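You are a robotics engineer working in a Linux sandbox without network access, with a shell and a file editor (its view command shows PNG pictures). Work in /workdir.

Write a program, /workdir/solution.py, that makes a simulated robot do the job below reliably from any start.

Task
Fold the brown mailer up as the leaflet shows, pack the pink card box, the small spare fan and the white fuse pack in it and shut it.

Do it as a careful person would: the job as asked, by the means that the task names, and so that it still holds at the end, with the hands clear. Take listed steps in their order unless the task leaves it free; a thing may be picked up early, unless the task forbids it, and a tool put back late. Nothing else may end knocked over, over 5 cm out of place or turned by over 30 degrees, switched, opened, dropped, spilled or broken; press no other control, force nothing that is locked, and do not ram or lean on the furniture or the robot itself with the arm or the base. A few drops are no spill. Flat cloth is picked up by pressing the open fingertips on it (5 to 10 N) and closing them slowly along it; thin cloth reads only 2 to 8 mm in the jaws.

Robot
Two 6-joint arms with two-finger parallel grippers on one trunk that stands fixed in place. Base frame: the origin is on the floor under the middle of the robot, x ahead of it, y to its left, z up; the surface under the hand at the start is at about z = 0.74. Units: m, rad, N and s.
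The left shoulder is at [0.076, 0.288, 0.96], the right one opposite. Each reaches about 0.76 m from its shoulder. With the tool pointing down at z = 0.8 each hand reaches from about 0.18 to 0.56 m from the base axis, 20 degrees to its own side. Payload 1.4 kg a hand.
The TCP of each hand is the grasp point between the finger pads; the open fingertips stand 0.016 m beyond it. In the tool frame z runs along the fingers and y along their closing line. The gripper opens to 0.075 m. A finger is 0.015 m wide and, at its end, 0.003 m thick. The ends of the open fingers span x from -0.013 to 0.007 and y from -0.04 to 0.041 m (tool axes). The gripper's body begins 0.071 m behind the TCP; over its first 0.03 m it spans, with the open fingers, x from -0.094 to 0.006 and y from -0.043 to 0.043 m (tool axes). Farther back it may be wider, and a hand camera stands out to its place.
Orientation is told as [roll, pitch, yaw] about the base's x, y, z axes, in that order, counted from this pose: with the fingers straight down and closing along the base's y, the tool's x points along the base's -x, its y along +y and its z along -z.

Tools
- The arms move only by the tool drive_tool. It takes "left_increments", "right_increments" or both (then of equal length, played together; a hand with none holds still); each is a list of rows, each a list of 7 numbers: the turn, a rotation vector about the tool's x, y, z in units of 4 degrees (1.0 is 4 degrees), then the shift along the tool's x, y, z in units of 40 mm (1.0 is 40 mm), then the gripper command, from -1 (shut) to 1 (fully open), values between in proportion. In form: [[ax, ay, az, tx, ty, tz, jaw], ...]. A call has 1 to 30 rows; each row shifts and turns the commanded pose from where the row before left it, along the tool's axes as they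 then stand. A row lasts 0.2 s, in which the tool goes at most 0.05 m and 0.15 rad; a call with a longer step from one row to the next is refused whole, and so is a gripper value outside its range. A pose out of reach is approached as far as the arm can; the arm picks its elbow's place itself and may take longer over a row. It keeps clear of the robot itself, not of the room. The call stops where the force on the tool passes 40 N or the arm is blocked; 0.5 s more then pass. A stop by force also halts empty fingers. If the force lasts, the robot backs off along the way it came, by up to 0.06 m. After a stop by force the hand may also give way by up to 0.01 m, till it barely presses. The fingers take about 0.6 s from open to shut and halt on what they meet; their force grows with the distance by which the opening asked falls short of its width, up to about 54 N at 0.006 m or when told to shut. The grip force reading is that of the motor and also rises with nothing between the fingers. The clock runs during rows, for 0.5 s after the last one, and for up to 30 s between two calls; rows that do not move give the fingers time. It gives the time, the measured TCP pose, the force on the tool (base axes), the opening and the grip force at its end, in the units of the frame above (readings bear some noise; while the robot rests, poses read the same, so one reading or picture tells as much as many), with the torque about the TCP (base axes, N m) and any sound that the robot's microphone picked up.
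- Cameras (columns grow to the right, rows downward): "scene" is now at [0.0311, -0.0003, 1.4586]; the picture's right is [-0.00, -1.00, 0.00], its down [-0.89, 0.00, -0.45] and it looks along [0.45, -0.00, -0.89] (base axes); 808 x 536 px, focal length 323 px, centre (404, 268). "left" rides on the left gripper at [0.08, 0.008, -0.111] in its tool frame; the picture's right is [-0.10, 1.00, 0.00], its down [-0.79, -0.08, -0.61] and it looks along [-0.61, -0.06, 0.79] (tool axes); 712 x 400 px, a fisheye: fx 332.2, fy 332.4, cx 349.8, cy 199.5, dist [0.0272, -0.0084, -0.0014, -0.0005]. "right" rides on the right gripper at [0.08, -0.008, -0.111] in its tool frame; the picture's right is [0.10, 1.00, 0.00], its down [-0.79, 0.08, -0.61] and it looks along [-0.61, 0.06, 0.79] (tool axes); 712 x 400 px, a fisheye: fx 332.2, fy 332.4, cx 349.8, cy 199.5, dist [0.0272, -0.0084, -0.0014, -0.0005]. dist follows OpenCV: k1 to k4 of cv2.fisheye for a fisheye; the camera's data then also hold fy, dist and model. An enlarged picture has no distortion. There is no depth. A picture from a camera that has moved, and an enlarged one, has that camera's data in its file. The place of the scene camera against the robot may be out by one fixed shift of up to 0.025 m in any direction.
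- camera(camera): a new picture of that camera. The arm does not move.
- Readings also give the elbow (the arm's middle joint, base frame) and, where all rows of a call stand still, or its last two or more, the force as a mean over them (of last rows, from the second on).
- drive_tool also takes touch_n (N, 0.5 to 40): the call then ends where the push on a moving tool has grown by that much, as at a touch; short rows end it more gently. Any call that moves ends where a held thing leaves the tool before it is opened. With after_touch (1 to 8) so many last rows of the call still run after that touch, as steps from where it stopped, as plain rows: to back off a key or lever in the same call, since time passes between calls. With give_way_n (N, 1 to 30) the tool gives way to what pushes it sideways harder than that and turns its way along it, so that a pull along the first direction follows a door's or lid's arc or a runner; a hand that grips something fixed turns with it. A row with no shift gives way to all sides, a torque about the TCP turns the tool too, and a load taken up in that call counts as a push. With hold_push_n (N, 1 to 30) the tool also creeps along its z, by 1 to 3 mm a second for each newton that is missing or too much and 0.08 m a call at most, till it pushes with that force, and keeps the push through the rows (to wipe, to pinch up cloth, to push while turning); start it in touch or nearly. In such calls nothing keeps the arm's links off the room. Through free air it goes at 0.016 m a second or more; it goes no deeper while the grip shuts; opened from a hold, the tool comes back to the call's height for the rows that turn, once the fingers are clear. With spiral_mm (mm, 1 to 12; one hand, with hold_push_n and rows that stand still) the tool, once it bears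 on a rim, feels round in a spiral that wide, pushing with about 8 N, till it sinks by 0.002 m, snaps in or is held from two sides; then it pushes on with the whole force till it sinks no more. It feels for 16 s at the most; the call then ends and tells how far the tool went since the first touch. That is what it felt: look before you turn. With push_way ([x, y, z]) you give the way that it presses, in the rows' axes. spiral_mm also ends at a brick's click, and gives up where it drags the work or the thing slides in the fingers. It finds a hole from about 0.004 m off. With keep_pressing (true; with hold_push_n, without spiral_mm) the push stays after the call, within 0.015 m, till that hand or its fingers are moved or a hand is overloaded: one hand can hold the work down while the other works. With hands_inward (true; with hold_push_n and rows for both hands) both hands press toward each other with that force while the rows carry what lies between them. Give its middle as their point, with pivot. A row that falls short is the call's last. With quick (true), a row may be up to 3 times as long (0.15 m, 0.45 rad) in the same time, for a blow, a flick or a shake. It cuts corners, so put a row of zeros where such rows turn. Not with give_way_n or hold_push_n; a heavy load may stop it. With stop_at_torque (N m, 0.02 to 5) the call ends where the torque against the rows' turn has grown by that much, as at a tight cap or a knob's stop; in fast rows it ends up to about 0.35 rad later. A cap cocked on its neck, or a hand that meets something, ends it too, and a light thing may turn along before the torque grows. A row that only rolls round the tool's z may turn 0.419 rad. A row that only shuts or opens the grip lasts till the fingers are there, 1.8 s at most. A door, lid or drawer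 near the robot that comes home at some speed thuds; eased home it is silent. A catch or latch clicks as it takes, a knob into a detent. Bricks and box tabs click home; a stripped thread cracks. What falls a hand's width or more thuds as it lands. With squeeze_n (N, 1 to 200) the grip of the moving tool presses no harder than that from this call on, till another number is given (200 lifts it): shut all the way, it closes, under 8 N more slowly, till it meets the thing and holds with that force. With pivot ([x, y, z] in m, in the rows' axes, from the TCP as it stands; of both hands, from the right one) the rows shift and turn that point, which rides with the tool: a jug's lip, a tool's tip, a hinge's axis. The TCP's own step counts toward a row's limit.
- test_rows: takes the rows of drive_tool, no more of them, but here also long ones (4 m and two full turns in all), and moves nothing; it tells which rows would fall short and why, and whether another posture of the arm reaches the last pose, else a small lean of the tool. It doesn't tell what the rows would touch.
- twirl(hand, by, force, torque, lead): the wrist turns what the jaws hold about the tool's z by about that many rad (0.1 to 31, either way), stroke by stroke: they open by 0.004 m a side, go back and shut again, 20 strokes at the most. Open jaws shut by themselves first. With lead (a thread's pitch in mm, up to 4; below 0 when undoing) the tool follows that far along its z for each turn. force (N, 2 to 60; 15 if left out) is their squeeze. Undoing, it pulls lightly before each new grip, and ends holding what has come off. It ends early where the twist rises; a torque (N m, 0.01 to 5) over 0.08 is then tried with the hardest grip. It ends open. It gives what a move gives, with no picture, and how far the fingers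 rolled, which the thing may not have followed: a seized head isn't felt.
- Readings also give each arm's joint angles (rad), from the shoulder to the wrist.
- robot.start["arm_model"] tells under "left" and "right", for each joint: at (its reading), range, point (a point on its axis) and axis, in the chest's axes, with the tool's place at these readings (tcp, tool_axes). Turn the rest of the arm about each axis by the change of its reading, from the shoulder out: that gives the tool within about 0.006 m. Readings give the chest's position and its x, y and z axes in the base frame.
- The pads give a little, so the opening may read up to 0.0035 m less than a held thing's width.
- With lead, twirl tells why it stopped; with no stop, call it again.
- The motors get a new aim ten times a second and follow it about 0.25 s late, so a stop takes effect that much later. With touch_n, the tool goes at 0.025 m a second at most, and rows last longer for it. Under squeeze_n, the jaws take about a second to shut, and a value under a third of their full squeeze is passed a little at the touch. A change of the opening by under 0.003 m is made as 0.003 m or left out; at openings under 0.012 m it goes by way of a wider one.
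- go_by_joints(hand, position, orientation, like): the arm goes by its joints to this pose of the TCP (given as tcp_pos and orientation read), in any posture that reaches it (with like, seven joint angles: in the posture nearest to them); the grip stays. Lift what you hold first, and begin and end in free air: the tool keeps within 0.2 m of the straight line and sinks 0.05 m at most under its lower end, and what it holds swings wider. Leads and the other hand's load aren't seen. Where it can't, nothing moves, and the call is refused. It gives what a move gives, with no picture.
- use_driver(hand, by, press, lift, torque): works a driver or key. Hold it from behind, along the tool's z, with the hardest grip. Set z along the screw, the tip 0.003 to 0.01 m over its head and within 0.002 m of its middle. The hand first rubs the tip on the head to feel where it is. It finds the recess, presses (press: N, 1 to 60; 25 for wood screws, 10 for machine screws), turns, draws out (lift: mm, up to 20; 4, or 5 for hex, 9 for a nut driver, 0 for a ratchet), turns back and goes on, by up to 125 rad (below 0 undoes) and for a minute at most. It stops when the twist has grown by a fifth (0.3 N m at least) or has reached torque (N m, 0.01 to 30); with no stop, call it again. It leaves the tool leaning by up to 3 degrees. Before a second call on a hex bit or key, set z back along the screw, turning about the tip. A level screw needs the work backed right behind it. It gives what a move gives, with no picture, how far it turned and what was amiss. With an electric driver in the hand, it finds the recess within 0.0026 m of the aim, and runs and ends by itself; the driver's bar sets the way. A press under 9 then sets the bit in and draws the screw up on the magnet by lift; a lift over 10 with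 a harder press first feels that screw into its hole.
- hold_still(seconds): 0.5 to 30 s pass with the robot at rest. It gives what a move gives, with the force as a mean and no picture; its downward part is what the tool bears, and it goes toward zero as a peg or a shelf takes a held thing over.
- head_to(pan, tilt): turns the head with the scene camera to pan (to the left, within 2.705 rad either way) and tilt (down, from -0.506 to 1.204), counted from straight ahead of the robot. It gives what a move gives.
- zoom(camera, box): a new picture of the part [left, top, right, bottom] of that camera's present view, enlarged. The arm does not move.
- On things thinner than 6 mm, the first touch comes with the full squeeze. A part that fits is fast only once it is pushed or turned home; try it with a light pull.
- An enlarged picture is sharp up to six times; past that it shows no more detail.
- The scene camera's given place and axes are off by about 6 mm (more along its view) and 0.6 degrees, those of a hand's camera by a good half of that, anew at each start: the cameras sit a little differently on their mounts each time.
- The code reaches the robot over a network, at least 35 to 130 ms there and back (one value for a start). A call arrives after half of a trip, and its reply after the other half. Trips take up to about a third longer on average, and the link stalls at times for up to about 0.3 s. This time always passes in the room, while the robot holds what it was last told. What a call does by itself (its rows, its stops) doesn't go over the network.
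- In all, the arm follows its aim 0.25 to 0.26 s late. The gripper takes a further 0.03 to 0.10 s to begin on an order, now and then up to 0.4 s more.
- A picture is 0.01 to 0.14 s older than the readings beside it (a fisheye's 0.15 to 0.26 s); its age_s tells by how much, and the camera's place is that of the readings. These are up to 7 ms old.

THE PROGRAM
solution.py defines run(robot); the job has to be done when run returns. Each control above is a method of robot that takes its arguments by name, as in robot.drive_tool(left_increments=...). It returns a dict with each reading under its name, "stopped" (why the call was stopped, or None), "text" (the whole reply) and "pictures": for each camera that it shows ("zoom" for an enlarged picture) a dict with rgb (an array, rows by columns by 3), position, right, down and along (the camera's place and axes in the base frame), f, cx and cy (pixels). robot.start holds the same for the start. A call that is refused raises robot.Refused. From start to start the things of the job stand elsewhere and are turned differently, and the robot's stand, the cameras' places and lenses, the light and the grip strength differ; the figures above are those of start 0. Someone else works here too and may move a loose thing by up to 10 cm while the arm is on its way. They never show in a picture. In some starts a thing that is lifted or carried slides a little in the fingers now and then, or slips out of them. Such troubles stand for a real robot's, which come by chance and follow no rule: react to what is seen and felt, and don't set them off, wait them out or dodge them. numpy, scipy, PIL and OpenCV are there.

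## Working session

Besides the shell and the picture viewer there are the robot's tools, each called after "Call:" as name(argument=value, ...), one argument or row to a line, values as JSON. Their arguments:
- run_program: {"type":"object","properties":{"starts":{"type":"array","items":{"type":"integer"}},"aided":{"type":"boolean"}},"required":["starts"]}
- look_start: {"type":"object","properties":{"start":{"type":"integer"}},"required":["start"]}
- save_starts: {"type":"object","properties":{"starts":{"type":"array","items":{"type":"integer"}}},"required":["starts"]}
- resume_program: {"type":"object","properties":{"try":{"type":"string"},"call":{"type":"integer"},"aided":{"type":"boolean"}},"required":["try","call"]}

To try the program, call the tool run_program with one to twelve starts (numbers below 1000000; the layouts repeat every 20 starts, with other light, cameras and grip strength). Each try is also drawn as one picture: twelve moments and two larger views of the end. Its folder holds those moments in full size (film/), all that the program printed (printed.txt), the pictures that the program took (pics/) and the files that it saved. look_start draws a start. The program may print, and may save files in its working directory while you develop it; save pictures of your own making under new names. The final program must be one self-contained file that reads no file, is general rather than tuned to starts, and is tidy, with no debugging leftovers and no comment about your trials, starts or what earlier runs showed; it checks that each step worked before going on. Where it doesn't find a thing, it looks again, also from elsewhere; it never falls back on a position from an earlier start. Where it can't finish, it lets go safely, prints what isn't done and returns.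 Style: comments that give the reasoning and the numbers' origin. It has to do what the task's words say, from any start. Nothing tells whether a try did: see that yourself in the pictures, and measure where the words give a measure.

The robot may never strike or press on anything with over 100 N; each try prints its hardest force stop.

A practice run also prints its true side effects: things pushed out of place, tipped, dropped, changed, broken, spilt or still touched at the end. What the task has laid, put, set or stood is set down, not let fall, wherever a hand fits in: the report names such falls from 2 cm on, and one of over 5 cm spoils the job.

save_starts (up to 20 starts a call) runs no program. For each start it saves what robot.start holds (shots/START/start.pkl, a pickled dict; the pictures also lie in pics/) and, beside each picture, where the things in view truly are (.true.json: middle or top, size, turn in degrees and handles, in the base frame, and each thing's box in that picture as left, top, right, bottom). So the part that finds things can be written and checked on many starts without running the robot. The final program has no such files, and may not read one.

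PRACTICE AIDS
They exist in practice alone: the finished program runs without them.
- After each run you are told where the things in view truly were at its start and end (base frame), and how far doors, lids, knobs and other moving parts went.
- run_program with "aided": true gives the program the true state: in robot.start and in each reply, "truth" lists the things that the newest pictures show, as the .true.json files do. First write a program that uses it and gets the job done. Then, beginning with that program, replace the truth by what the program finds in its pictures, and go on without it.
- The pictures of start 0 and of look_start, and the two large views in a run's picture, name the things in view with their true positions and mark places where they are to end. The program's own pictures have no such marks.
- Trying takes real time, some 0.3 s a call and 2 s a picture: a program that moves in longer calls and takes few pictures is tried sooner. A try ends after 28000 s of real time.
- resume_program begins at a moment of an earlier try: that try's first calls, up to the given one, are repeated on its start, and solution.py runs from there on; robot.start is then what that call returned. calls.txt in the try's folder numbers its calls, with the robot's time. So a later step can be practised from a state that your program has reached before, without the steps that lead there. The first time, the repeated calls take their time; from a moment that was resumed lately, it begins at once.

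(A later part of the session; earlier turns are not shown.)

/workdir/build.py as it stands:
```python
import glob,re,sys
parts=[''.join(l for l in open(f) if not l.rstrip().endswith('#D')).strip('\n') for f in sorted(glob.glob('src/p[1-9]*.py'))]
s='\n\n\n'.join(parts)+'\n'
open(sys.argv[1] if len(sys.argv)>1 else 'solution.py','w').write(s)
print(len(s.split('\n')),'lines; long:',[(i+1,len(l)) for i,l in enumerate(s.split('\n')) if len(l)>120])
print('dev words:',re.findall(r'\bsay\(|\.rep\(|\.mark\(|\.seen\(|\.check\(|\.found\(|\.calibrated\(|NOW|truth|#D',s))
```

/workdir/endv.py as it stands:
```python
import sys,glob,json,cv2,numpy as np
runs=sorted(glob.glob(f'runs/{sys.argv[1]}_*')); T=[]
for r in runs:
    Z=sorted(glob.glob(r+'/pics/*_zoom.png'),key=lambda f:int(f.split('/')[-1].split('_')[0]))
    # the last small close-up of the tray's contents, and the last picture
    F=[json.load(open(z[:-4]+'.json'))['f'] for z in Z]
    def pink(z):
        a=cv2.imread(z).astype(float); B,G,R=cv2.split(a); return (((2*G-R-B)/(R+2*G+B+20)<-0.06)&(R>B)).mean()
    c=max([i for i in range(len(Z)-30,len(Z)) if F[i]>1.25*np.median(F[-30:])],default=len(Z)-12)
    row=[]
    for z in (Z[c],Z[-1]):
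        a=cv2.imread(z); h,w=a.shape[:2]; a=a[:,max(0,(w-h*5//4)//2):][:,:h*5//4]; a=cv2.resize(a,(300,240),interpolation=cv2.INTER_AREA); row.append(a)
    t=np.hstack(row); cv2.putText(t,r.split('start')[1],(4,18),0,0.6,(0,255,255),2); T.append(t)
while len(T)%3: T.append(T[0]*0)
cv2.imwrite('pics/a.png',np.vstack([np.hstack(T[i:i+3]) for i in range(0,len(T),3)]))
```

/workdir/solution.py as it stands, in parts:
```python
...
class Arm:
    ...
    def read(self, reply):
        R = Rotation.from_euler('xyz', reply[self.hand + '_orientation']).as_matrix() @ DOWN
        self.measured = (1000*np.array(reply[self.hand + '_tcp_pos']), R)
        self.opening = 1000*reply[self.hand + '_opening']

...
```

```bash
cd /workdir; cat o3.txt o4.txt | wc -l; cat o3.txt o4.txt | grep -c ' ok '; python3 build.py; diff solution.py old/final_101.py; cp solution.py old/final_104.py; cp -r src old/src_104; python3 -c "import ast;ast.parse(open('solution.py').read())"
```

```text
100
99
2080 lines; long: []
dev words: []
882,885d881
<             # Next to the table's end, where a wall may stand, the hand has room to turn only farther in.
<             for inward in (40, 80, 120):
<                 d = vec(0, -inward*SIDE[hand], 30)
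<                 yield [via(p + d, R0), via(q + d, R1)]
```

Call:
run_program(
  starts=[1040,1041,1042,1043,1044,1045,1046,1047,1048,1049,1050,1051],
  aided=false,
)

```text
start 1040: the program ran to its end; ended at 1388 s after 502 calls; force stops 0; side effects: none; picture: runs/104_start1040/film.png
truly, at the start (base frame, m): brown mailer middle [0.323, -0.016, 0.741], turned -94.0 degrees; pink card box middle [0.43, -0.286, 0.748], turned 121.0 degrees; brown mailer inside top [0.327, -0.016, 0.743], turned -94.0 degrees; small spare fan middle [0.427, 0.31, 0.748], turned -158.0 degrees; white fuse pack middle [0.508, -0.228, 0.748], turned 112.0 degrees; brown mailer left front ear middle [0.249, 0.096, 0.741], turned to -0.0 degrees (shut 90.0, open 0.0); brown mailer left outer wall middle [0.331, 0.104, 0.741], turned to -0.0 degrees (shut 90.0, open 0.0); brown mailer front wall middle [0.241, -0.011, 0.741], turned to -0.0 degrees (shut 90.0, open 0.0); brown mailer left wall top middle [0.333, 0.138, 0.741], turned to -0.0 degrees (shut 90.0, open 0.0); brown mailer left inner wall middle [0.335, 0.172, 0.741], turned to -0.0 degrees (shut 90.0, open 0.0); brown mailer left back ear middle [0.412, 0.086, 0.741], turned to 0.0 degrees (shut 90.0, open 0.0); brown mailer back wall middle [0.406, -0.021, 0.741], turned to -0.0 degrees (shut 90.0, open 0.0); brown mailer right front ear middle [0.235, -0.118, 0.741], turned to -0.0 degrees (shut 90.0, open 0.0); brown mailer right outer wall middle [0.316, -0.136, 0.741], turned to -0.0 degrees (shut 90.0, open 0.0); brown mailer left lid wing middle [0.494, 0.073, 0.741], turned to 0.0 degrees (shut 90.0, open 0.0); brown mailer right back ear middle [0.398, -0.129, 0.741], turned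 to 0.0 degrees (shut 90.0, open 0.0)
truly, at the end (base frame, m): brown mailer middle [0.448, 0.007, 0.741], turned -136.0 degrees; small spare fan middle [0.479, 0.038, 0.751], turned -46.0 degrees
truly, parts that move: brown mailer left front ear turns from 90 (shut) to 0 (open) degrees: -0 at the start, -7.9 to 158.9 on the way, 89.5 at the end; brown mailer left outer wall turns from 90 (shut) to 0 (open) degrees: -0 at the start, -0 to 90.4 on the way, 89.6 at the end; brown mailer front wall turns from 90 (shut) to 0 (open) degrees: -0 at the start, -0 to 138.8 on the way, 89.2 at the end; brown mailer left wall top turns from 90 (shut) to 0 (open) degrees: -0 at the start, -0 to 99.2 on the way, 83.1 at the end; brown mailer left inner wall turns from 90 (shut) to 0 (open) degrees: -0 at the start, -0 to 112.1 on the way, 96.2 at the end; brown mailer left back ear turns from 90 (shut) to 0 (open) degrees: 0 at the start, -68.1 to 145.6 on the way, 89.5 at the end; brown mailer back wall turns from 90 (shut) to 0 (open) degrees: -0 at the start, -0 to 148.1 on the way, 91.2 at the end; brown mailer right front ear turns from 90 (shut) to 0 (open) degrees: -0 at the start, -7.9 to 153.8 on the way, 89.5 at the end

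start 1041: the program ran to its end; ended at 1672 s after 616 calls; force stops 0; side effects: none; picture: runs/104_start1041/film.png
truly, at the start (base frame, m): brown mailer middle [0.552, -0.088, 0.741], turned 70.0 degrees; pink card box middle [0.397, -0.379, 0.748], turned -32.0 degrees; brown mailer inside top [0.548, -0.087, 0.743], turned 70.0 degrees; small spare fan middle [0.401, 0.22, 0.748], turned -72.0 degrees; white fuse pack middle [0.638, -0.361, 0.748], turned -39.0 degrees; brown mailer tuck flap middle [0.324, -0.007, 0.741], turned to -0.0 degrees (shut 90.0, open 0.0); brown mailer right lid wing middle [0.431, 0.061, 0.741], turned to 0.0 degrees (shut 90.0, open 0.0); brown mailer lid middle [0.397, -0.033, 0.741], turned to -0.0 degrees (shut 90.0, open 0.0); brown mailer right back ear middle [0.511, 0.041, 0.741], turned to 0.0 degrees (shut 90.0, open 0.0); brown mailer back wall middle [0.474, -0.06, 0.741], turned to -0.0 degrees (shut 90.0, open 0.0); brown mailer left lid wing middle [0.364, -0.127, 0.741], turned to 0.0 degrees (shut 90.0, open 0.0); brown mailer left back ear middle [0.439, -0.162, 0.741], turned to 0.0 degrees (shut 90.0, open 0.0); brown mailer right outer wall middle [0.592, 0.025, 0.741], turned to -0.0 degrees (shut 90.0, open 0.0); brown mailer right wall top middle [0.604, 0.058, 0.741], turned to -0.0 degrees (shut 90.0, open 0.0); brown mailer right inner wall middle [0.615, 0.09, 0.741], turned to -0.0 degrees (shut 90.0, open 0.0); brown mailer left outer wall middle [0.512, -0.201, 0.741], turned to -0.0 degrees (shut 90.0, open 0.0)
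truly, at the end (base frame, m): brown mailer middle [0.448, 0.001, 0.741], turned -136.0 degrees; pink card box middle [0.441, -0.005, 0.751], turned -46.0 degrees; small spare fan middle [0.479, 0.026, 0.751], turned -45.0 degrees
truly, parts that move: brown mailer tuck flap turns from 90 (shut) to 0 (open) degrees: -0 at the start, -0 to 125.7 on the way, 88.1 at the end; brown mailer right lid wing turns from 90 (shut) to 0 (open) degrees: 0 at the start, -0.1 to 150 on the way, 89.1 at the end; brown mailer lid turns from 90 (shut) to 0 (open) degrees: -0 at the start, -61.7 to 91.5 on the way, 91.4 at the end; brown mailer right back ear turns from 90 (shut) to 0 (open) degrees: 0 at the start, -72.7 to 139.5 on the way, 89.4 at the end; brown mailer back wall turns from 90 (shut) to 0 (open) degrees: -0 at the start, -0.8 to 148.2 on the way, 91.2 at the end; brown mailer left lid wing turns from 90 (shut) to 0 (open) degrees: 0 at the start, 0 to 146.6 on the way, 89.1 at the end; brown mailer left back ear turns from 90 (shut) to 0 (open) degrees: 0 at the start, -72.7 to 152.8 on the way, 89.4 at the end; brown mailer right outer wall turns from 90 (shut) to 0 (open) degrees: -0 at the start, -0.5 to 90.3 on the way, 89.6 at the end

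start 1042: the program ran to its end; ended at 1352 s after 481 calls; force stops 0; side effects: none; picture: runs/104_start1042/film.png
truly, at the start (base frame, m): brown mailer middle [0.496, -0.114, 0.741], turned -109.0 degrees; pink card box middle [0.568, -0.359, 0.748], turned 101.0 degrees; brown mailer inside top [0.5, -0.116, 0.743], turned -109.0 degrees; small spare fan middle [0.45, 0.184, 0.748], turned 99.0 degrees; white fuse pack middle [0.49, -0.401, 0.748], turned -113.0 degrees; brown mailer right inner wall middle [0.433, -0.292, 0.741], turned to -0.0 degrees (shut 90.0, open 0.0); brown mailer right wall top middle [0.445, -0.26, 0.741], turned to -0.0 degrees (shut 90.0, open 0.0); brown mailer right front ear middle [0.383, -0.189, 0.741], turned to -0.0 degrees (shut 90.0, open 0.0); brown mailer right outer wall middle [0.456, -0.227, 0.741], turned to -0.0 degrees (shut 90.0, open 0.0); brown mailer left front ear middle [0.455, 0.014, 0.741], turned to -0.0 degrees (shut 90.0, open 0.0); brown mailer front wall middle [0.418, -0.087, 0.741], turned to 0.0 degrees (shut 90.0, open 0.0); brown mailer right back ear middle [0.537, -0.243, 0.741], turned to 0.0 degrees (shut 90.0, open 0.0); brown mailer left outer wall middle [0.536, -0.001, 0.741], turned to -0.0 degrees (shut 90.0, open 0.0); brown mailer right lid wing middle [0.618, -0.263, 0.741], turned to 0.0 degrees (shut 90.0, open 0.0); brown mailer left wall top middle [0.547, 0.032, 0.741], turned to -0.0 degrees (shut 90.0, open 0.0); brown mailer back wall middle [0.574, -0.142, 0.741], turned to -0.0 degrees (shut 90.0, open 0.0)
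truly, at the end (base frame, m): brown mailer middle [0.461, 0.009, 0.741], turned -135.0 degrees; small spare fan middle [0.49, 0.037, 0.751], turned -135.0 degrees
truly, parts that move: brown mailer right inner wall turns from 90 (shut) to 0 (open) degrees: -0 at the start, -0 to 110.1 on the way, 98 at the end; brown mailer right wall top turns from 90 (shut) to 0 (open) degrees: -0 at the start, -0 to 98.3 on the way, 81.3 at the end; brown mailer right front ear turns from 90 (shut) to 0 (open) degrees: -0 at the start, -4.6 to 154.7 on the way, 89.5 at the end; brown mailer right outer wall turns from 90 (shut) to 0 (open) degrees: -0 at the start, -0 to 90.4 on the way, 89.6 at the end; brown mailer left front ear turns from 90 (shut) to 0 (open) degrees: -0 at the start, -4.6 to 152.1 on the way, 89.5 at the end; brown mailer front wall turns from 90 (shut) to 0 (open) degrees: 0 at the start, 0 to 137 on the way, 89.2 at the end; brown mailer right back ear turns from 90 (shut) to 0 (open) degrees: 0 at the start, -57.5 to 141.6 on the way, 89.4 at the end; brown mailer left outer wall turns from 90 (shut) to 0 (open) degrees: -0 at the start, -0 to 90.3 on the way, 89.6 at the end

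start 1043: the program ran to its end; ended at 1417 s after 512 calls; force stops 0; side effects: none; picture: runs/104_start1043/film.png
truly, at the start (base frame, m): brown mailer middle [0.374, 0.048, 0.741], turned -145.0 degrees; pink card box middle [0.598, -0.217, 0.748], turned -46.0 degrees; brown mailer inside top [0.376, 0.045, 0.743], turned -145.0 degrees; small spare fan middle [0.437, 0.296, 0.748], turned -111.0 degrees; white fuse pack middle [0.377, -0.276, 0.748], turned 155.0 degrees; brown mailer front wall middle [0.327, 0.116, 0.741], turned to 0.0 degrees (shut 90.0, open 0.0); brown mailer right back ear middle [0.332, -0.08, 0.741], turned to 0.0 degrees (shut 90.0, open 0.0); brown mailer right lid wing middle [0.385, -0.144, 0.741], turned to 0.0 degrees (shut 90.0, open 0.0); brown mailer right wall top middle [0.246, -0.04, 0.741], turned to -0.0 degrees (shut 90.0, open 0.0); brown mailer right outer wall middle [0.275, -0.02, 0.741], turned to -0.0 degrees (shut 90.0, open 0.0); brown mailer right front ear middle [0.239, 0.054, 0.741], turned to -0.0 degrees (shut 90.0, open 0.0); brown mailer right inner wall middle [0.219, -0.06, 0.741], turned to -0.0 degrees (shut 90.0, open 0.0); brown mailer left front ear middle [0.416, 0.176, 0.741], turned to -0.0 degrees (shut 90.0, open 0.0); brown mailer back wall middle [0.421, -0.021, 0.741], turned to -0.0 degrees (shut 90.0, open 0.0); brown mailer lid middle [0.467, -0.087, 0.741], turned to -0.0 degrees (shut 90.0, open 0.0); brown mailer left outer wall middle [0.472, 0.116, 0.741], turned to -0.0 degrees (shut 90.0, open 0.0)
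truly, at the end (base frame, m): brown mailer middle [0.449, 0.012, 0.741], turned -137.0 degrees; small spare fan middle [0.478, 0.037, 0.751], turned 44.0 degrees
truly, parts that move: brown mailer front wall turns from 90 (shut) to 0 (open) degrees: 0 at the start, 0 to 138.8 on the way, 89.2 at the end; brown mailer right back ear turns from 90 (shut) to 0 (open) degrees: 0 at the start, -46.3 to 144.7 on the way, 89.4 at the end; brown mailer right lid wing turns from 90 (shut) to 0 (open) degrees: 0 at the start, 0 to 148.9 on the way, 89.1 at the end; brown mailer right wall top turns from 90 (shut) to 0 (open) degrees: -0 at the start, -0 to 98.4 on the way, 81.2 at the end; brown mailer right outer wall turns from 90 (shut) to 0 (open) degrees: -0 at the start, -0 to 90.3 on the way, 89.6 at the end; brown mailer right front ear turns from 90 (shut) to 0 (open) degrees: -0 at the start, -8.1 to 160.8 on the way, 89.5 at the end; brown mailer right inner wall turns from 90 (shut) to 0 (open) degrees: -0 at the start, -0 to 111 on the way, 98.1 at the end; brown mailer left front ear turns from 90 (shut) to 0 (open) degrees: -0 at the start, -8.1 to 159.2 on the way, 89.5 at the end

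start 1044: the program ran to its end; ended at 1366 s after 502 calls; force stops 0; side effects: none; picture: runs/104_start1044/film.png
truly, at the start (base frame, m): brown mailer middle [0.486, -0.054, 0.741], turned -121.0 degrees; pink card box middle [0.372, -0.32, 0.748], turned 64.0 degrees; brown mailer inside top [0.489, -0.056, 0.743], turned -121.0 degrees; small spare fan middle [0.439, 0.221, 0.748], turned 102.0 degrees; white fuse pack middle [0.474, -0.374, 0.748], turned 49.0 degrees; brown mailer right inner wall middle [0.388, -0.216, 0.741], turned to -0.0 degrees (shut 90.0, open 0.0); brown mailer right wall top middle [0.406, -0.186, 0.741], turned to -0.0 degrees (shut 90.0, open 0.0); brown mailer front wall middle [0.415, -0.011, 0.741], turned to 0.0 degrees (shut 90.0, open 0.0); brown mailer right outer wall middle [0.424, -0.157, 0.741], turned to -0.0 degrees (shut 90.0, open 0.0); brown mailer right front ear middle [0.36, -0.104, 0.741], turned to -0.0 degrees (shut 90.0, open 0.0); brown mailer right back ear middle [0.5, -0.188, 0.741], turned to 0.0 degrees (shut 90.0, open 0.0); brown mailer left front ear middle [0.471, 0.081, 0.741], turned to -0.0 degrees (shut 90.0, open 0.0); brown mailer right lid wing middle [0.575, -0.224, 0.741], turned to 0.0 degrees (shut 90.0, open 0.0); brown mailer left outer wall middle [0.547, 0.049, 0.741], turned to -0.0 degrees (shut 90.0, open 0.0); brown mailer back wall middle [0.557, -0.096, 0.741], turned to -0.0 degrees (shut 90.0, open 0.0); brown mailer left wall top middle [0.565, 0.079, 0.741], turned to -0.0 degrees (shut 90.0, open 0.0)
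truly, at the end (base frame, m): brown mailer middle [0.456, 0.005, 0.741], turned -137.0 degrees; small spare fan middle [0.486, 0.033, 0.751], turned -137.0 degrees
truly, parts that move: brown mailer right inner wall turns from 90 (shut) to 0 (open) degrees: -0 at the start, -0 to 110.4 on the way, 98.2 at the end; brown mailer right wall top turns from 90 (shut) to 0 (open) degrees: -0 at the start, -0 to 98.6 on the way, 81.1 at the end; brown mailer front wall turns from 90 (shut) to 0 (open) degrees: 0 at the start, 0 to 137.5 on the way, 89.2 at the end; brown mailer right outer wall turns from 90 (shut) to 0 (open) degrees: -0 at the start, -0 to 90.4 on the way, 89.6 at the end; brown mailer right front ear turns from 90 (shut) to 0 (open) degrees: -0 at the start, -5.3 to 155 on the way, 89.5 at the end; brown mailer right back ear turns from 90 (shut) to 0 (open) degrees: 0 at the start, -39.8 to 145 on the way, 89.4 at the end; brown mailer left front ear turns from 90 (shut) to 0 (open) degrees: -0 at the start, -5.3 to 152.9 on the way, 89.5 at the end; brown mailer right lid wing turns from 90 (shut) to 0 (open) degrees: 0 at the start, 0 to 148.7 on the way, 89.1 at the end

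start 1045: the program ran to its end; ended at 1573 s after 565 calls; force stops 0; side effects: none; picture: runs/104_start1045/film.png
truly, at the start (base frame, m): brown mailer middle [0.531, 0.004, 0.741], turned 63.0 degrees; pink card box middle [0.449, -0.449, 0.748], turned 75.0 degrees; brown mailer inside top [0.528, 0.006, 0.743], turned 63.0 degrees; small spare fan middle [0.471, 0.259, 0.748], turned -20.0 degrees; white fuse pack middle [0.481, -0.349, 0.748], turned 32.0 degrees; brown mailer tuck flap middle [0.315, 0.113, 0.741], turned to -0.0 degrees (shut 90.0, open 0.0); brown mailer left lid wing middle [0.34, -0.011, 0.741], turned to 0.0 degrees (shut 90.0, open 0.0); brown mailer lid middle [0.385, 0.078, 0.741], turned to -0.0 degrees (shut 90.0, open 0.0); brown mailer left inner wall middle [0.446, -0.164, 0.741], turned to -0.0 degrees (shut 90.0, open 0.0); brown mailer right lid wing middle [0.43, 0.167, 0.741], turned to 0.0 degrees (shut 90.0, open 0.0); brown mailer left back ear middle [0.41, -0.055, 0.741], turned to 0.0 degrees (shut 90.0, open 0.0); brown mailer back wall middle [0.457, 0.042, 0.741], turned to -0.0 degrees (shut 90.0, open 0.0); brown mailer left wall top middle [0.462, -0.134, 0.741], turned to -0.0 degrees (shut 90.0, open 0.0); brown mailer left outer wall middle [0.477, -0.103, 0.741], turned to -0.0 degrees (shut 90.0, open 0.0); brown mailer right back ear middle [0.507, 0.137, 0.741], turned to 0.0 degrees (shut 90.0, open 0.0); brown mailer left front ear middle [0.556, -0.129, 0.741], turned to -0.0 degrees (shut 90.0, open 0.0)
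truly, at the end (base frame, m): brown mailer middle [0.473, 0.011, 0.741], turned -135.0 degrees; small spare fan middle [0.505, 0.04, 0.751], turned 45.0 degrees
truly, parts that move: brown mailer tuck flap turns from 90 (shut) to 0 (open) degrees: -0 at the start, -0 to 121.6 on the way, 88.1 at the end; brown mailer left lid wing turns from 90 (shut) to 0 (open) degrees: 0 at the start, 0 to 148.7 on the way, 89.1 at the end; brown mailer lid turns from 90 (shut) to 0 (open) degrees: -0 at the start, -52.1 to 91.5 on the way, 91.5 at the end; brown mailer left inner wall turns from 90 (shut) to 0 (open) degrees: -0 at the start, -0 to 111 on the way, 98.3 at the end; brown mailer right lid wing turns from 90 (shut) to 0 (open) degrees: 0 at the start, 0 to 150.2 on the way, 89.1 at the end; brown mailer left back ear turns from 90 (shut) to 0 (open) degrees: 0 at the start, -41.5 to 148.9 on the way, 89.4 at the end; brown mailer back wall turns from 90 (shut) to 0 (open) degrees: -0 at the start, -0.2 to 151.5 on the way, 91.2 at the end; brown mailer left wall top turns from 90 (shut) to 0 (open) degrees: -0 at the start, -0 to 99.3 on the way, 81 at the end

start 1046: the program ran to its end; ended at 1627 s after 585 calls; force stops 0; side effects: none; picture: runs/104_start1046/film.png
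truly, at the start (base frame, m): brown mailer middle [0.467, -0.125, 0.741], turned -107.0 degrees; pink card box middle [0.669, -0.423, 0.748], turned 92.0 degrees; brown mailer inside top [0.471, -0.126, 0.743], turned -107.0 degrees; small spare fan middle [0.424, 0.159, 0.748], turned -3.0 degrees; white fuse pack middle [0.498, -0.367, 0.748], turned -152.0 degrees; brown mailer left front ear middle [0.42, 0.002, 0.741], turned to -0.0 degrees (shut 90.0, open 0.0); brown mailer front wall middle [0.388, -0.101, 0.741], turned to 0.0 degrees (shut 90.0, open 0.0); brown mailer left outer wall middle [0.502, -0.01, 0.741], turned to -0.0 degrees (shut 90.0, open 0.0); brown mailer left wall top middle [0.512, 0.023, 0.741], turned to -0.0 degrees (shut 90.0, open 0.0); brown mailer left inner wall middle [0.522, 0.056, 0.741], turned to -0.0 degrees (shut 90.0, open 0.0); brown mailer right front ear middle [0.357, -0.204, 0.741], turned to -0.0 degrees (shut 90.0, open 0.0); brown mailer left back ear middle [0.576, -0.046, 0.741], turned to 0.0 degrees (shut 90.0, open 0.0); brown mailer right outer wall middle [0.432, -0.24, 0.741], turned to -0.0 degrees (shut 90.0, open 0.0); brown mailer right inner wall middle [0.412, -0.305, 0.741], turned to -0.0 degrees (shut 90.0, open 0.0); brown mailer back wall middle [0.546, -0.149, 0.741], turned to -0.0 degrees (shut 90.0, open 0.0); brown mailer right wall top middle [0.422, -0.273, 0.741], turned to -0.0 degrees (shut 90.0, open 0.0)
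truly, at the end (base frame, m): brown mailer middle [0.449, 0.009, 0.741], turned -136.0 degrees; small spare fan middle [0.481, 0.039, 0.751], turned 134.0 degrees
truly, parts that move: brown mailer left front ear turns from 90 (shut) to 0 (open) degrees: -0 at the start, -6.9 to 156.5 on the way, 89.5 at the end; brown mailer front wall turns from 90 (shut) to 0 (open) degrees: 0 at the start, 0 to 138.3 on the way, 89.2 at the end; brown mailer left outer wall turns from 90 (shut) to 0 (open) degrees: -0 at the start, -0 to 90.4 on the way, 89.6 at the end; brown mailer left wall top turns from 90 (shut) to 0 (open) degrees: -0 at the start, -0.1 to 99.3 on the way, 81.5 at the end; brown mailer left inner wall turns from 90 (shut) to 0 (open) degrees: -0 at the start, -0 to 108 on the way, 97.8 at the end; brown mailer right front ear turns from 90 (shut) to 0 (open) degrees: -0 at the start, -6.9 to 158.6 on the way, 89.5 at the end; brown mailer left back ear turns from 90 (shut) to 0 (open) degrees: 0 at the start, -44.9 to 138.6 on the way, 89.4 at the end; brown mailer right outer wall turns from 90 (shut) to 0 (open) degrees: -0 at the start, -0 to 90.4 on the way, 89.6 at the end

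start 1047: the program ran to its end; ended at 1392 s after 510 calls; force stops 0; side effects: none; picture: runs/104_start1047/film.png
truly, at the start (base frame, m): brown mailer middle [0.471, -0.017, 0.741], turned -84.0 degrees; pink card box middle [0.396, -0.326, 0.748], turned 34.0 degrees; brown mailer inside top [0.475, -0.017, 0.743], turned -84.0 degrees; small spare fan middle [0.555, 0.193, 0.748], turned 56.0 degrees; white fuse pack middle [0.508, -0.331, 0.748], turned 91.0 degrees; brown mailer left front ear middle [0.379, 0.082, 0.741], turned to -0.0 degrees (shut 90.0, open 0.0); brown mailer front wall middle [0.389, -0.026, 0.741], turned to 0.0 degrees (shut 90.0, open 0.0); brown mailer left outer wall middle [0.459, 0.102, 0.741], turned to -0.0 degrees (shut 90.0, open 0.0); brown mailer left wall top middle [0.455, 0.137, 0.741], turned to -0.0 degrees (shut 90.0, open 0.0); brown mailer left inner wall middle [0.451, 0.171, 0.741], turned to -0.0 degrees (shut 90.0, open 0.0); brown mailer left back ear middle [0.541, 0.098, 0.741], turned to 0.0 degrees (shut 90.0, open 0.0); brown mailer right front ear middle [0.401, -0.132, 0.741], turned to -0.0 degrees (shut 90.0, open 0.0); brown mailer back wall middle [0.554, -0.008, 0.741], turned to -0.0 degrees (shut 90.0, open 0.0); brown mailer right outer wall middle [0.483, -0.136, 0.741], turned to -0.0 degrees (shut 90.0, open 0.0); brown mailer left lid wing middle [0.624, 0.099, 0.741], turned to 0.0 degrees (shut 90.0, open 0.0); brown mailer right wall top middle [0.487, -0.171, 0.741], turned to -0.0 degrees (shut 90.0, open 0.0)
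truly, at the end (base frame, m): brown mailer middle [0.457, 0.003, 0.741], turned -137.0 degrees; small spare fan middle [0.488, 0.033, 0.751], turned -136.0 degrees
truly, parts that move: brown mailer left front ear turns from 90 (shut) to 0 (open) degrees: -0 at the start, -6.2 to 158.7 on the way, 89.5 at the end; brown mailer front wall turns from 90 (shut) to 0 (open) degrees: 0 at the start, 0 to 137.9 on the way, 89.2 at the end; brown mailer left outer wall turns from 90 (shut) to 0 (open) degrees: -0 at the start, -0 to 90.4 on the way, 89.6 at the end; brown mailer left wall top turns from 90 (shut) to 0 (open) degrees: -0 at the start, -0 to 99.3 on the way, 84.6 at the end; brown mailer left inner wall turns from 90 (shut) to 0 (open) degrees: -0 at the start, -0 to 107.9 on the way, 94.7 at the end; brown mailer left back ear turns from 90 (shut) to 0 (open) degrees: 0 at the start, -54.5 to 142.2 on the way, 89.5 at the end; brown mailer right front ear turns from 90 (shut) to 0 (open) degrees: -0 at the start, -6.2 to 154.2 on the way, 89.5 at the end; brown mailer back wall turns from 90 (shut) to 0 (open) degrees: -0 at the start, -0 to 147.2 on the way, 91.2 at the end

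start 1048: the program ran to its end; ended at 1343 s after 483 calls; force stops 0; side effects: none; picture: runs/104_start1048/film.png
truly, at the start (base frame, m): brown mailer middle [0.384, -0.037, 0.741], turned -81.0 degrees; pink card box middle [0.515, -0.38, 0.748], turned -46.0 degrees; brown mailer inside top [0.388, -0.036, 0.743], turned -81.0 degrees; small spare fan middle [0.302, 0.217, 0.748], turned -66.0 degrees; white fuse pack middle [0.579, -0.209, 0.748], turned 3.0 degrees; brown mailer left wall top middle [0.359, 0.116, 0.741], turned to -0.0 degrees (shut 90.0, open 0.0); brown mailer left outer wall middle [0.364, 0.082, 0.741], turned to -0.0 degrees (shut 90.0, open 0.0); brown mailer left inner wall middle [0.353, 0.15, 0.741], turned to -0.0 degrees (shut 90.0, open 0.0); brown mailer left front ear middle [0.286, 0.056, 0.741], turned to -0.0 degrees (shut 90.0, open 0.0); brown mailer left back ear middle [0.447, 0.083, 0.741], turned to 0.0 degrees (shut 90.0, open 0.0); brown mailer right front ear middle [0.321, -0.156, 0.741], turned to -0.0 degrees (shut 90.0, open 0.0); brown mailer right wall top middle [0.41, -0.189, 0.741], turned to -0.0 degrees (shut 90.0, open 0.0); brown mailer right inner wall middle [0.415, -0.223, 0.741], turned to -0.0 degrees (shut 90.0, open 0.0); brown mailer front wall middle [0.303, -0.05, 0.741], turned to 0.0 degrees (shut 90.0, open 0.0); brown mailer right outer wall middle [0.404, -0.155, 0.741], turned to -0.0 degrees (shut 90.0, open 0.0); brown mailer back wall middle [0.466, -0.023, 0.741], turned to -0.0 degrees (shut 90.0, open 0.0)
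truly, at the end (base frame, m): small spare fan middle [0.488, 0.036, 0.751], turned 46.0 degrees
truly, parts that move: brown mailer left wall top turns from 90 (shut) to 0 (open) degrees: -0 at the start, -0 to 99.4 on the way, 81.2 at the end; brown mailer left outer wall turns from 90 (shut) to 0 (open) degrees: -0 at the start, -0 to 90.4 on the way, 89.6 at the end; brown mailer left inner wall turns from 90 (shut) to 0 (open) degrees: -0 at the start, -0 to 109 on the way, 98.1 at the end; brown mailer left front ear turns from 90 (shut) to 0 (open) degrees: -0 at the start, -6.7 to 155.5 on the way, 89.5 at the end; brown mailer left back ear turns from 90 (shut) to 0 (open) degrees: 0 at the start, -43.9 to 151.2 on the way, 89.5 at the end; brown mailer right front ear turns from 90 (shut) to 0 (open) degrees: -0 at the start, -6.7 to 155.7 on the way, 89.5 at the end; brown mailer right wall top turns from 90 (shut) to 0 (open) degrees: -0 at the start, -0 to 99.1 on the way, 80.4 at the end; brown mailer right inner wall turns from 90 (shut) to 0 (open) degrees: -0 at the start, -0 to 111.4 on the way, 98.8 at the end

start 1049: the program ran to its end; ended at 1377 s after 480 calls; force stops 0; side effects: none; picture: runs/104_start1049/film.png
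truly, at the start (base frame, m): brown mailer middle [0.414, -0.111, 0.741], turned -77.0 degrees; pink card box middle [0.468, -0.408, 0.748], turned 129.0 degrees; brown mailer inside top [0.418, -0.11, 0.743], turned -77.0 degrees; small spare fan middle [0.421, 0.352, 0.748], turned -177.0 degrees; white fuse pack middle [0.573, -0.284, 0.748], turned 74.0 degrees; brown mailer right front ear middle [0.359, -0.234, 0.741], turned to -0.0 degrees (shut 90.0, open 0.0); brown mailer right wall top middle [0.449, -0.262, 0.741], turned to -0.0 degrees (shut 90.0, open 0.0); brown mailer right inner wall middle [0.456, -0.295, 0.741], turned to -0.0 degrees (shut 90.0, open 0.0); brown mailer right outer wall middle [0.441, -0.228, 0.741], turned to -0.0 degrees (shut 90.0, open 0.0); brown mailer left front ear middle [0.311, -0.024, 0.741], turned to -0.0 degrees (shut 90.0, open 0.0); brown mailer left inner wall middle [0.372, 0.073, 0.741], turned to -0.0 degrees (shut 90.0, open 0.0); brown mailer left wall top middle [0.38, 0.04, 0.741], turned to -0.0 degrees (shut 90.0, open 0.0); brown mailer front wall middle [0.334, -0.129, 0.741], turned to 0.0 degrees (shut 90.0, open 0.0); brown mailer left outer wall middle [0.388, 0.006, 0.741], turned to -0.0 degrees (shut 90.0, open 0.0); brown mailer right back ear middle [0.518, -0.197, 0.741], turned to 0.0 degrees (shut 90.0, open 0.0); brown mailer left back ear middle [0.47, 0.012, 0.741], turned to 0.0 degrees (shut 90.0, open 0.0)
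truly, at the end (base frame, m): brown mailer middle [0.467, 0.01, 0.741], turned -136.0 degrees; small spare fan middle [0.497, 0.039, 0.751], turned -46.0 degrees
truly, parts that move: brown mailer right front ear turns from 90 (shut) to 0 (open) degrees: -0 at the start, -7.1 to 153.4 on the way, 89.5 at the end; brown mailer right wall top turns from 90 (shut) to 0 (open) degrees: -0 at the start, -0 to 97.1 on the way, 81.4 at the end; brown mailer right inner wall turns from 90 (shut) to 0 (open) degrees: -0 at the start, -0 to 107.1 on the way, 97.9 at the end; brown mailer right outer wall turns from 90 (shut) to 0 (open) degrees: -0 at the start, -0 to 90.3 on the way, 89.6 at the end; brown mailer left front ear turns from 90 (shut) to 0 (open) degrees: -0 at the start, -7.1 to 153.7 on the way, 89.5 at the end; brown mailer left inner wall turns from 90 (shut) to 0 (open) degrees: -0 at the start, -0 to 110.4 on the way, 98.6 at the end; brown mailer left wall top turns from 90 (shut) to 0 (open) degrees: -0 at the start, -0 to 98.5 on the way, 80.7 at the end; brown mailer front wall turns from 90 (shut) to 0 (open) degrees: 0 at the start, 0 to 138.3 on the way, 89.2 at the end

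start 1050: the program ran to its end; ended at 1342 s after 491 calls; force stops 0; side effects: none; picture: runs/104_start1050/film.png
truly, at the start (base frame, m): brown mailer middle [0.425, -0.063, 0.741], turned -75.0 degrees; pink card box middle [0.544, -0.311, 0.748], turned 26.0 degrees; brown mailer inside top [0.429, -0.062, 0.743], turned -75.0 degrees; small spare fan middle [0.388, 0.278, 0.748], turned -22.0 degrees; white fuse pack middle [0.4, -0.336, 0.748], turned -26.0 degrees; brown mailer left front ear middle [0.318, 0.019, 0.741], turned to -0.0 degrees (shut 90.0, open 0.0); brown mailer left wall top middle [0.385, 0.086, 0.741], turned to -0.0 degrees (shut 90.0, open 0.0); brown mailer left inner wall middle [0.376, 0.119, 0.741], turned to -0.0 degrees (shut 90.0, open 0.0); brown mailer left outer wall middle [0.394, 0.053, 0.741], turned to -0.0 degrees (shut 90.0, open 0.0); brown mailer right front ear middle [0.374, -0.188, 0.741], turned to -0.0 degrees (shut 90.0, open 0.0); brown mailer front wall middle [0.345, -0.085, 0.741], turned to 0.0 degrees (shut 90.0, open 0.0); brown mailer right outer wall middle [0.456, -0.179, 0.741], turned to -0.0 degrees (shut 90.0, open 0.0); brown mailer right wall top middle [0.465, -0.213, 0.741], turned to -0.0 degrees (shut 90.0, open 0.0); brown mailer right inner wall middle [0.474, -0.245, 0.741], turned to -0.0 degrees (shut 90.0, open 0.0); brown mailer left back ear middle [0.476, 0.062, 0.741], turned to 0.0 degrees (shut 90.0, open 0.0); brown mailer right back ear middle [0.532, -0.146, 0.741], turned to 0.0 degrees (shut 90.0, open 0.0)
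truly, at the end (base frame, m): brown mailer middle [0.448, 0.002, 0.741], turned -136.0 degrees; small spare fan middle [0.478, 0.032, 0.751], turned 45.0 degrees
truly, parts that move: brown mailer left front ear turns from 90 (shut) to 0 (open) degrees: -0 at the start, -10.8 to 155.2 on the way, 89.5 at the end; brown mailer left wall top turns from 90 (shut) to 0 (open) degrees: -0 at the start, -0 to 99.3 on the way, 80.8 at the end; brown mailer left inner wall turns from 90 (shut) to 0 (open) degrees: -0 at the start, -0 to 110.6 on the way, 98.5 at the end; brown mailer left outer wall turns from 90 (shut) to 0 (open) degrees: -0 at the start, -0 to 90.3 on the way, 89.6 at the end; brown mailer right front ear turns from 90 (shut) to 0 (open) degrees: -0 at the start, -10.8 to 155.7 on the way, 89.5 at the end; brown mailer front wall turns from 90 (shut) to 0 (open) degrees: 0 at the start, 0 to 140.1 on the way, 89.2 at the end; brown mailer right outer wall turns from 90 (shut) to 0 (open) degrees: -0 at the start, -0 to 90.4 on the way, 89.6 at the end; brown mailer right wall top turns from 90 (shut) to 0 (open) degrees: -0 at the start, -0 to 99.1 on the way, 81.2 at the end

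start 1051: the program ran to its end; ended at 1351 s after 489 calls; force stops 0; side effects: none; picture: runs/104_start1051/film.png
truly, at the start (base frame, m): brown mailer middle [0.397, -0.076, 0.741], turned -106.0 degrees; pink card box middle [0.51, -0.309, 0.748], turned 96.0 degrees; brown mailer inside top [0.4, -0.077, 0.743], turned -106.0 degrees; small spare fan middle [0.408, 0.207, 0.748], turned -53.0 degrees; white fuse pack middle [0.453, -0.454, 0.748], turned 42.0 degrees; brown mailer front wall middle [0.317, -0.054, 0.741], turned to 0.0 degrees (shut 90.0, open 0.0); brown mailer left front ear middle [0.347, 0.05, 0.741], turned to -0.0 degrees (shut 90.0, open 0.0); brown mailer left outer wall middle [0.429, 0.04, 0.741], turned to -0.0 degrees (shut 90.0, open 0.0); brown mailer right front ear middle [0.289, -0.158, 0.741], turned to -0.0 degrees (shut 90.0, open 0.0); brown mailer left wall top middle [0.438, 0.073, 0.741], turned to -0.0 degrees (shut 90.0, open 0.0); brown mailer right inner wall middle [0.346, -0.258, 0.741], turned to -0.0 degrees (shut 90.0, open 0.0); brown mailer right wall top middle [0.355, -0.225, 0.741], turned to -0.0 degrees (shut 90.0, open 0.0); brown mailer left inner wall middle [0.447, 0.106, 0.741], turned to -0.0 degrees (shut 90.0, open 0.0); brown mailer right outer wall middle [0.364, -0.191, 0.741], turned to -0.0 degrees (shut 90.0, open 0.0); brown mailer back wall middle [0.477, -0.098, 0.741], turned to -0.0 degrees (shut 90.0, open 0.0); brown mailer left back ear middle [0.504, 0.006, 0.741], turned to 0.0 degrees (shut 90.0, open 0.0)
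truly, at the end (base frame, m): brown mailer middle [0.458, 0.012, 0.741], turned -136.0 degrees; small spare fan middle [0.487, 0.039, 0.751], turned 46.0 degrees; brown mailer front wall middle [0.421, 0.049, 0.773], turned to 89.2 degrees (shut 90.0, open 0.0)
truly, parts that move: brown mailer front wall turns from 90 (shut) to 0 (open) degrees: 0 at the start, 0 to 139.3 on the way, 89.2 at the end; brown mailer left front ear turns from 90 (shut) to 0 (open) degrees: -0 at the start, -9.1 to 154 on the way, 89.5 at the end; brown mailer left outer wall turns from 90 (shut) to 0 (open) degrees: -0 at the start, -0 to 90.4 on the way, 89.6 at the end; brown mailer right front ear turns from 90 (shut) to 0 (open) degrees: -0 at the start, -9.1 to 156.3 on the way, 89.5 at the end; brown mailer left wall top turns from 90 (shut) to 0 (open) degrees: -0 at the start, -0 to 99.4 on the way, 81.3 at the end; brown mailer right inner wall turns from 90 (shut) to 0 (open) degrees: -0 at the start, -0 to 110.5 on the way, 98.9 at the end; brown mailer right wall top turns from 90 (shut) to 0 (open) degrees: -0 at the start, -0 to 99.1 on the way, 80.4 at the end; brown mailer left inner wall turns from 90 (shut) to 0 (open) degrees: -0 at the start, -0 to 109.9 on the way, 98.1 at the end
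```

```bash
cd /workdir; python3 endv.py 104; wc -c runs/104_*/printed.txt | tail -13; cmp solution.py old/final_104.py && echo same
```

```text
0 runs/104_start1040/printed.txt
0 runs/104_start1041/printed.txt
0 runs/104_start1042/printed.txt
0 runs/104_start1043/printed.txt
0 runs/104_start1044/printed.txt
0 runs/104_start1045/printed.txt
0 runs/104_start1046/printed.txt
0 runs/104_start1047/printed.txt
0 runs/104_start1048/printed.txt
0 runs/104_start1049/printed.txt
0 runs/104_start1050/printed.txt
0 runs/104_start1051/printed.txt
0 total
same
```

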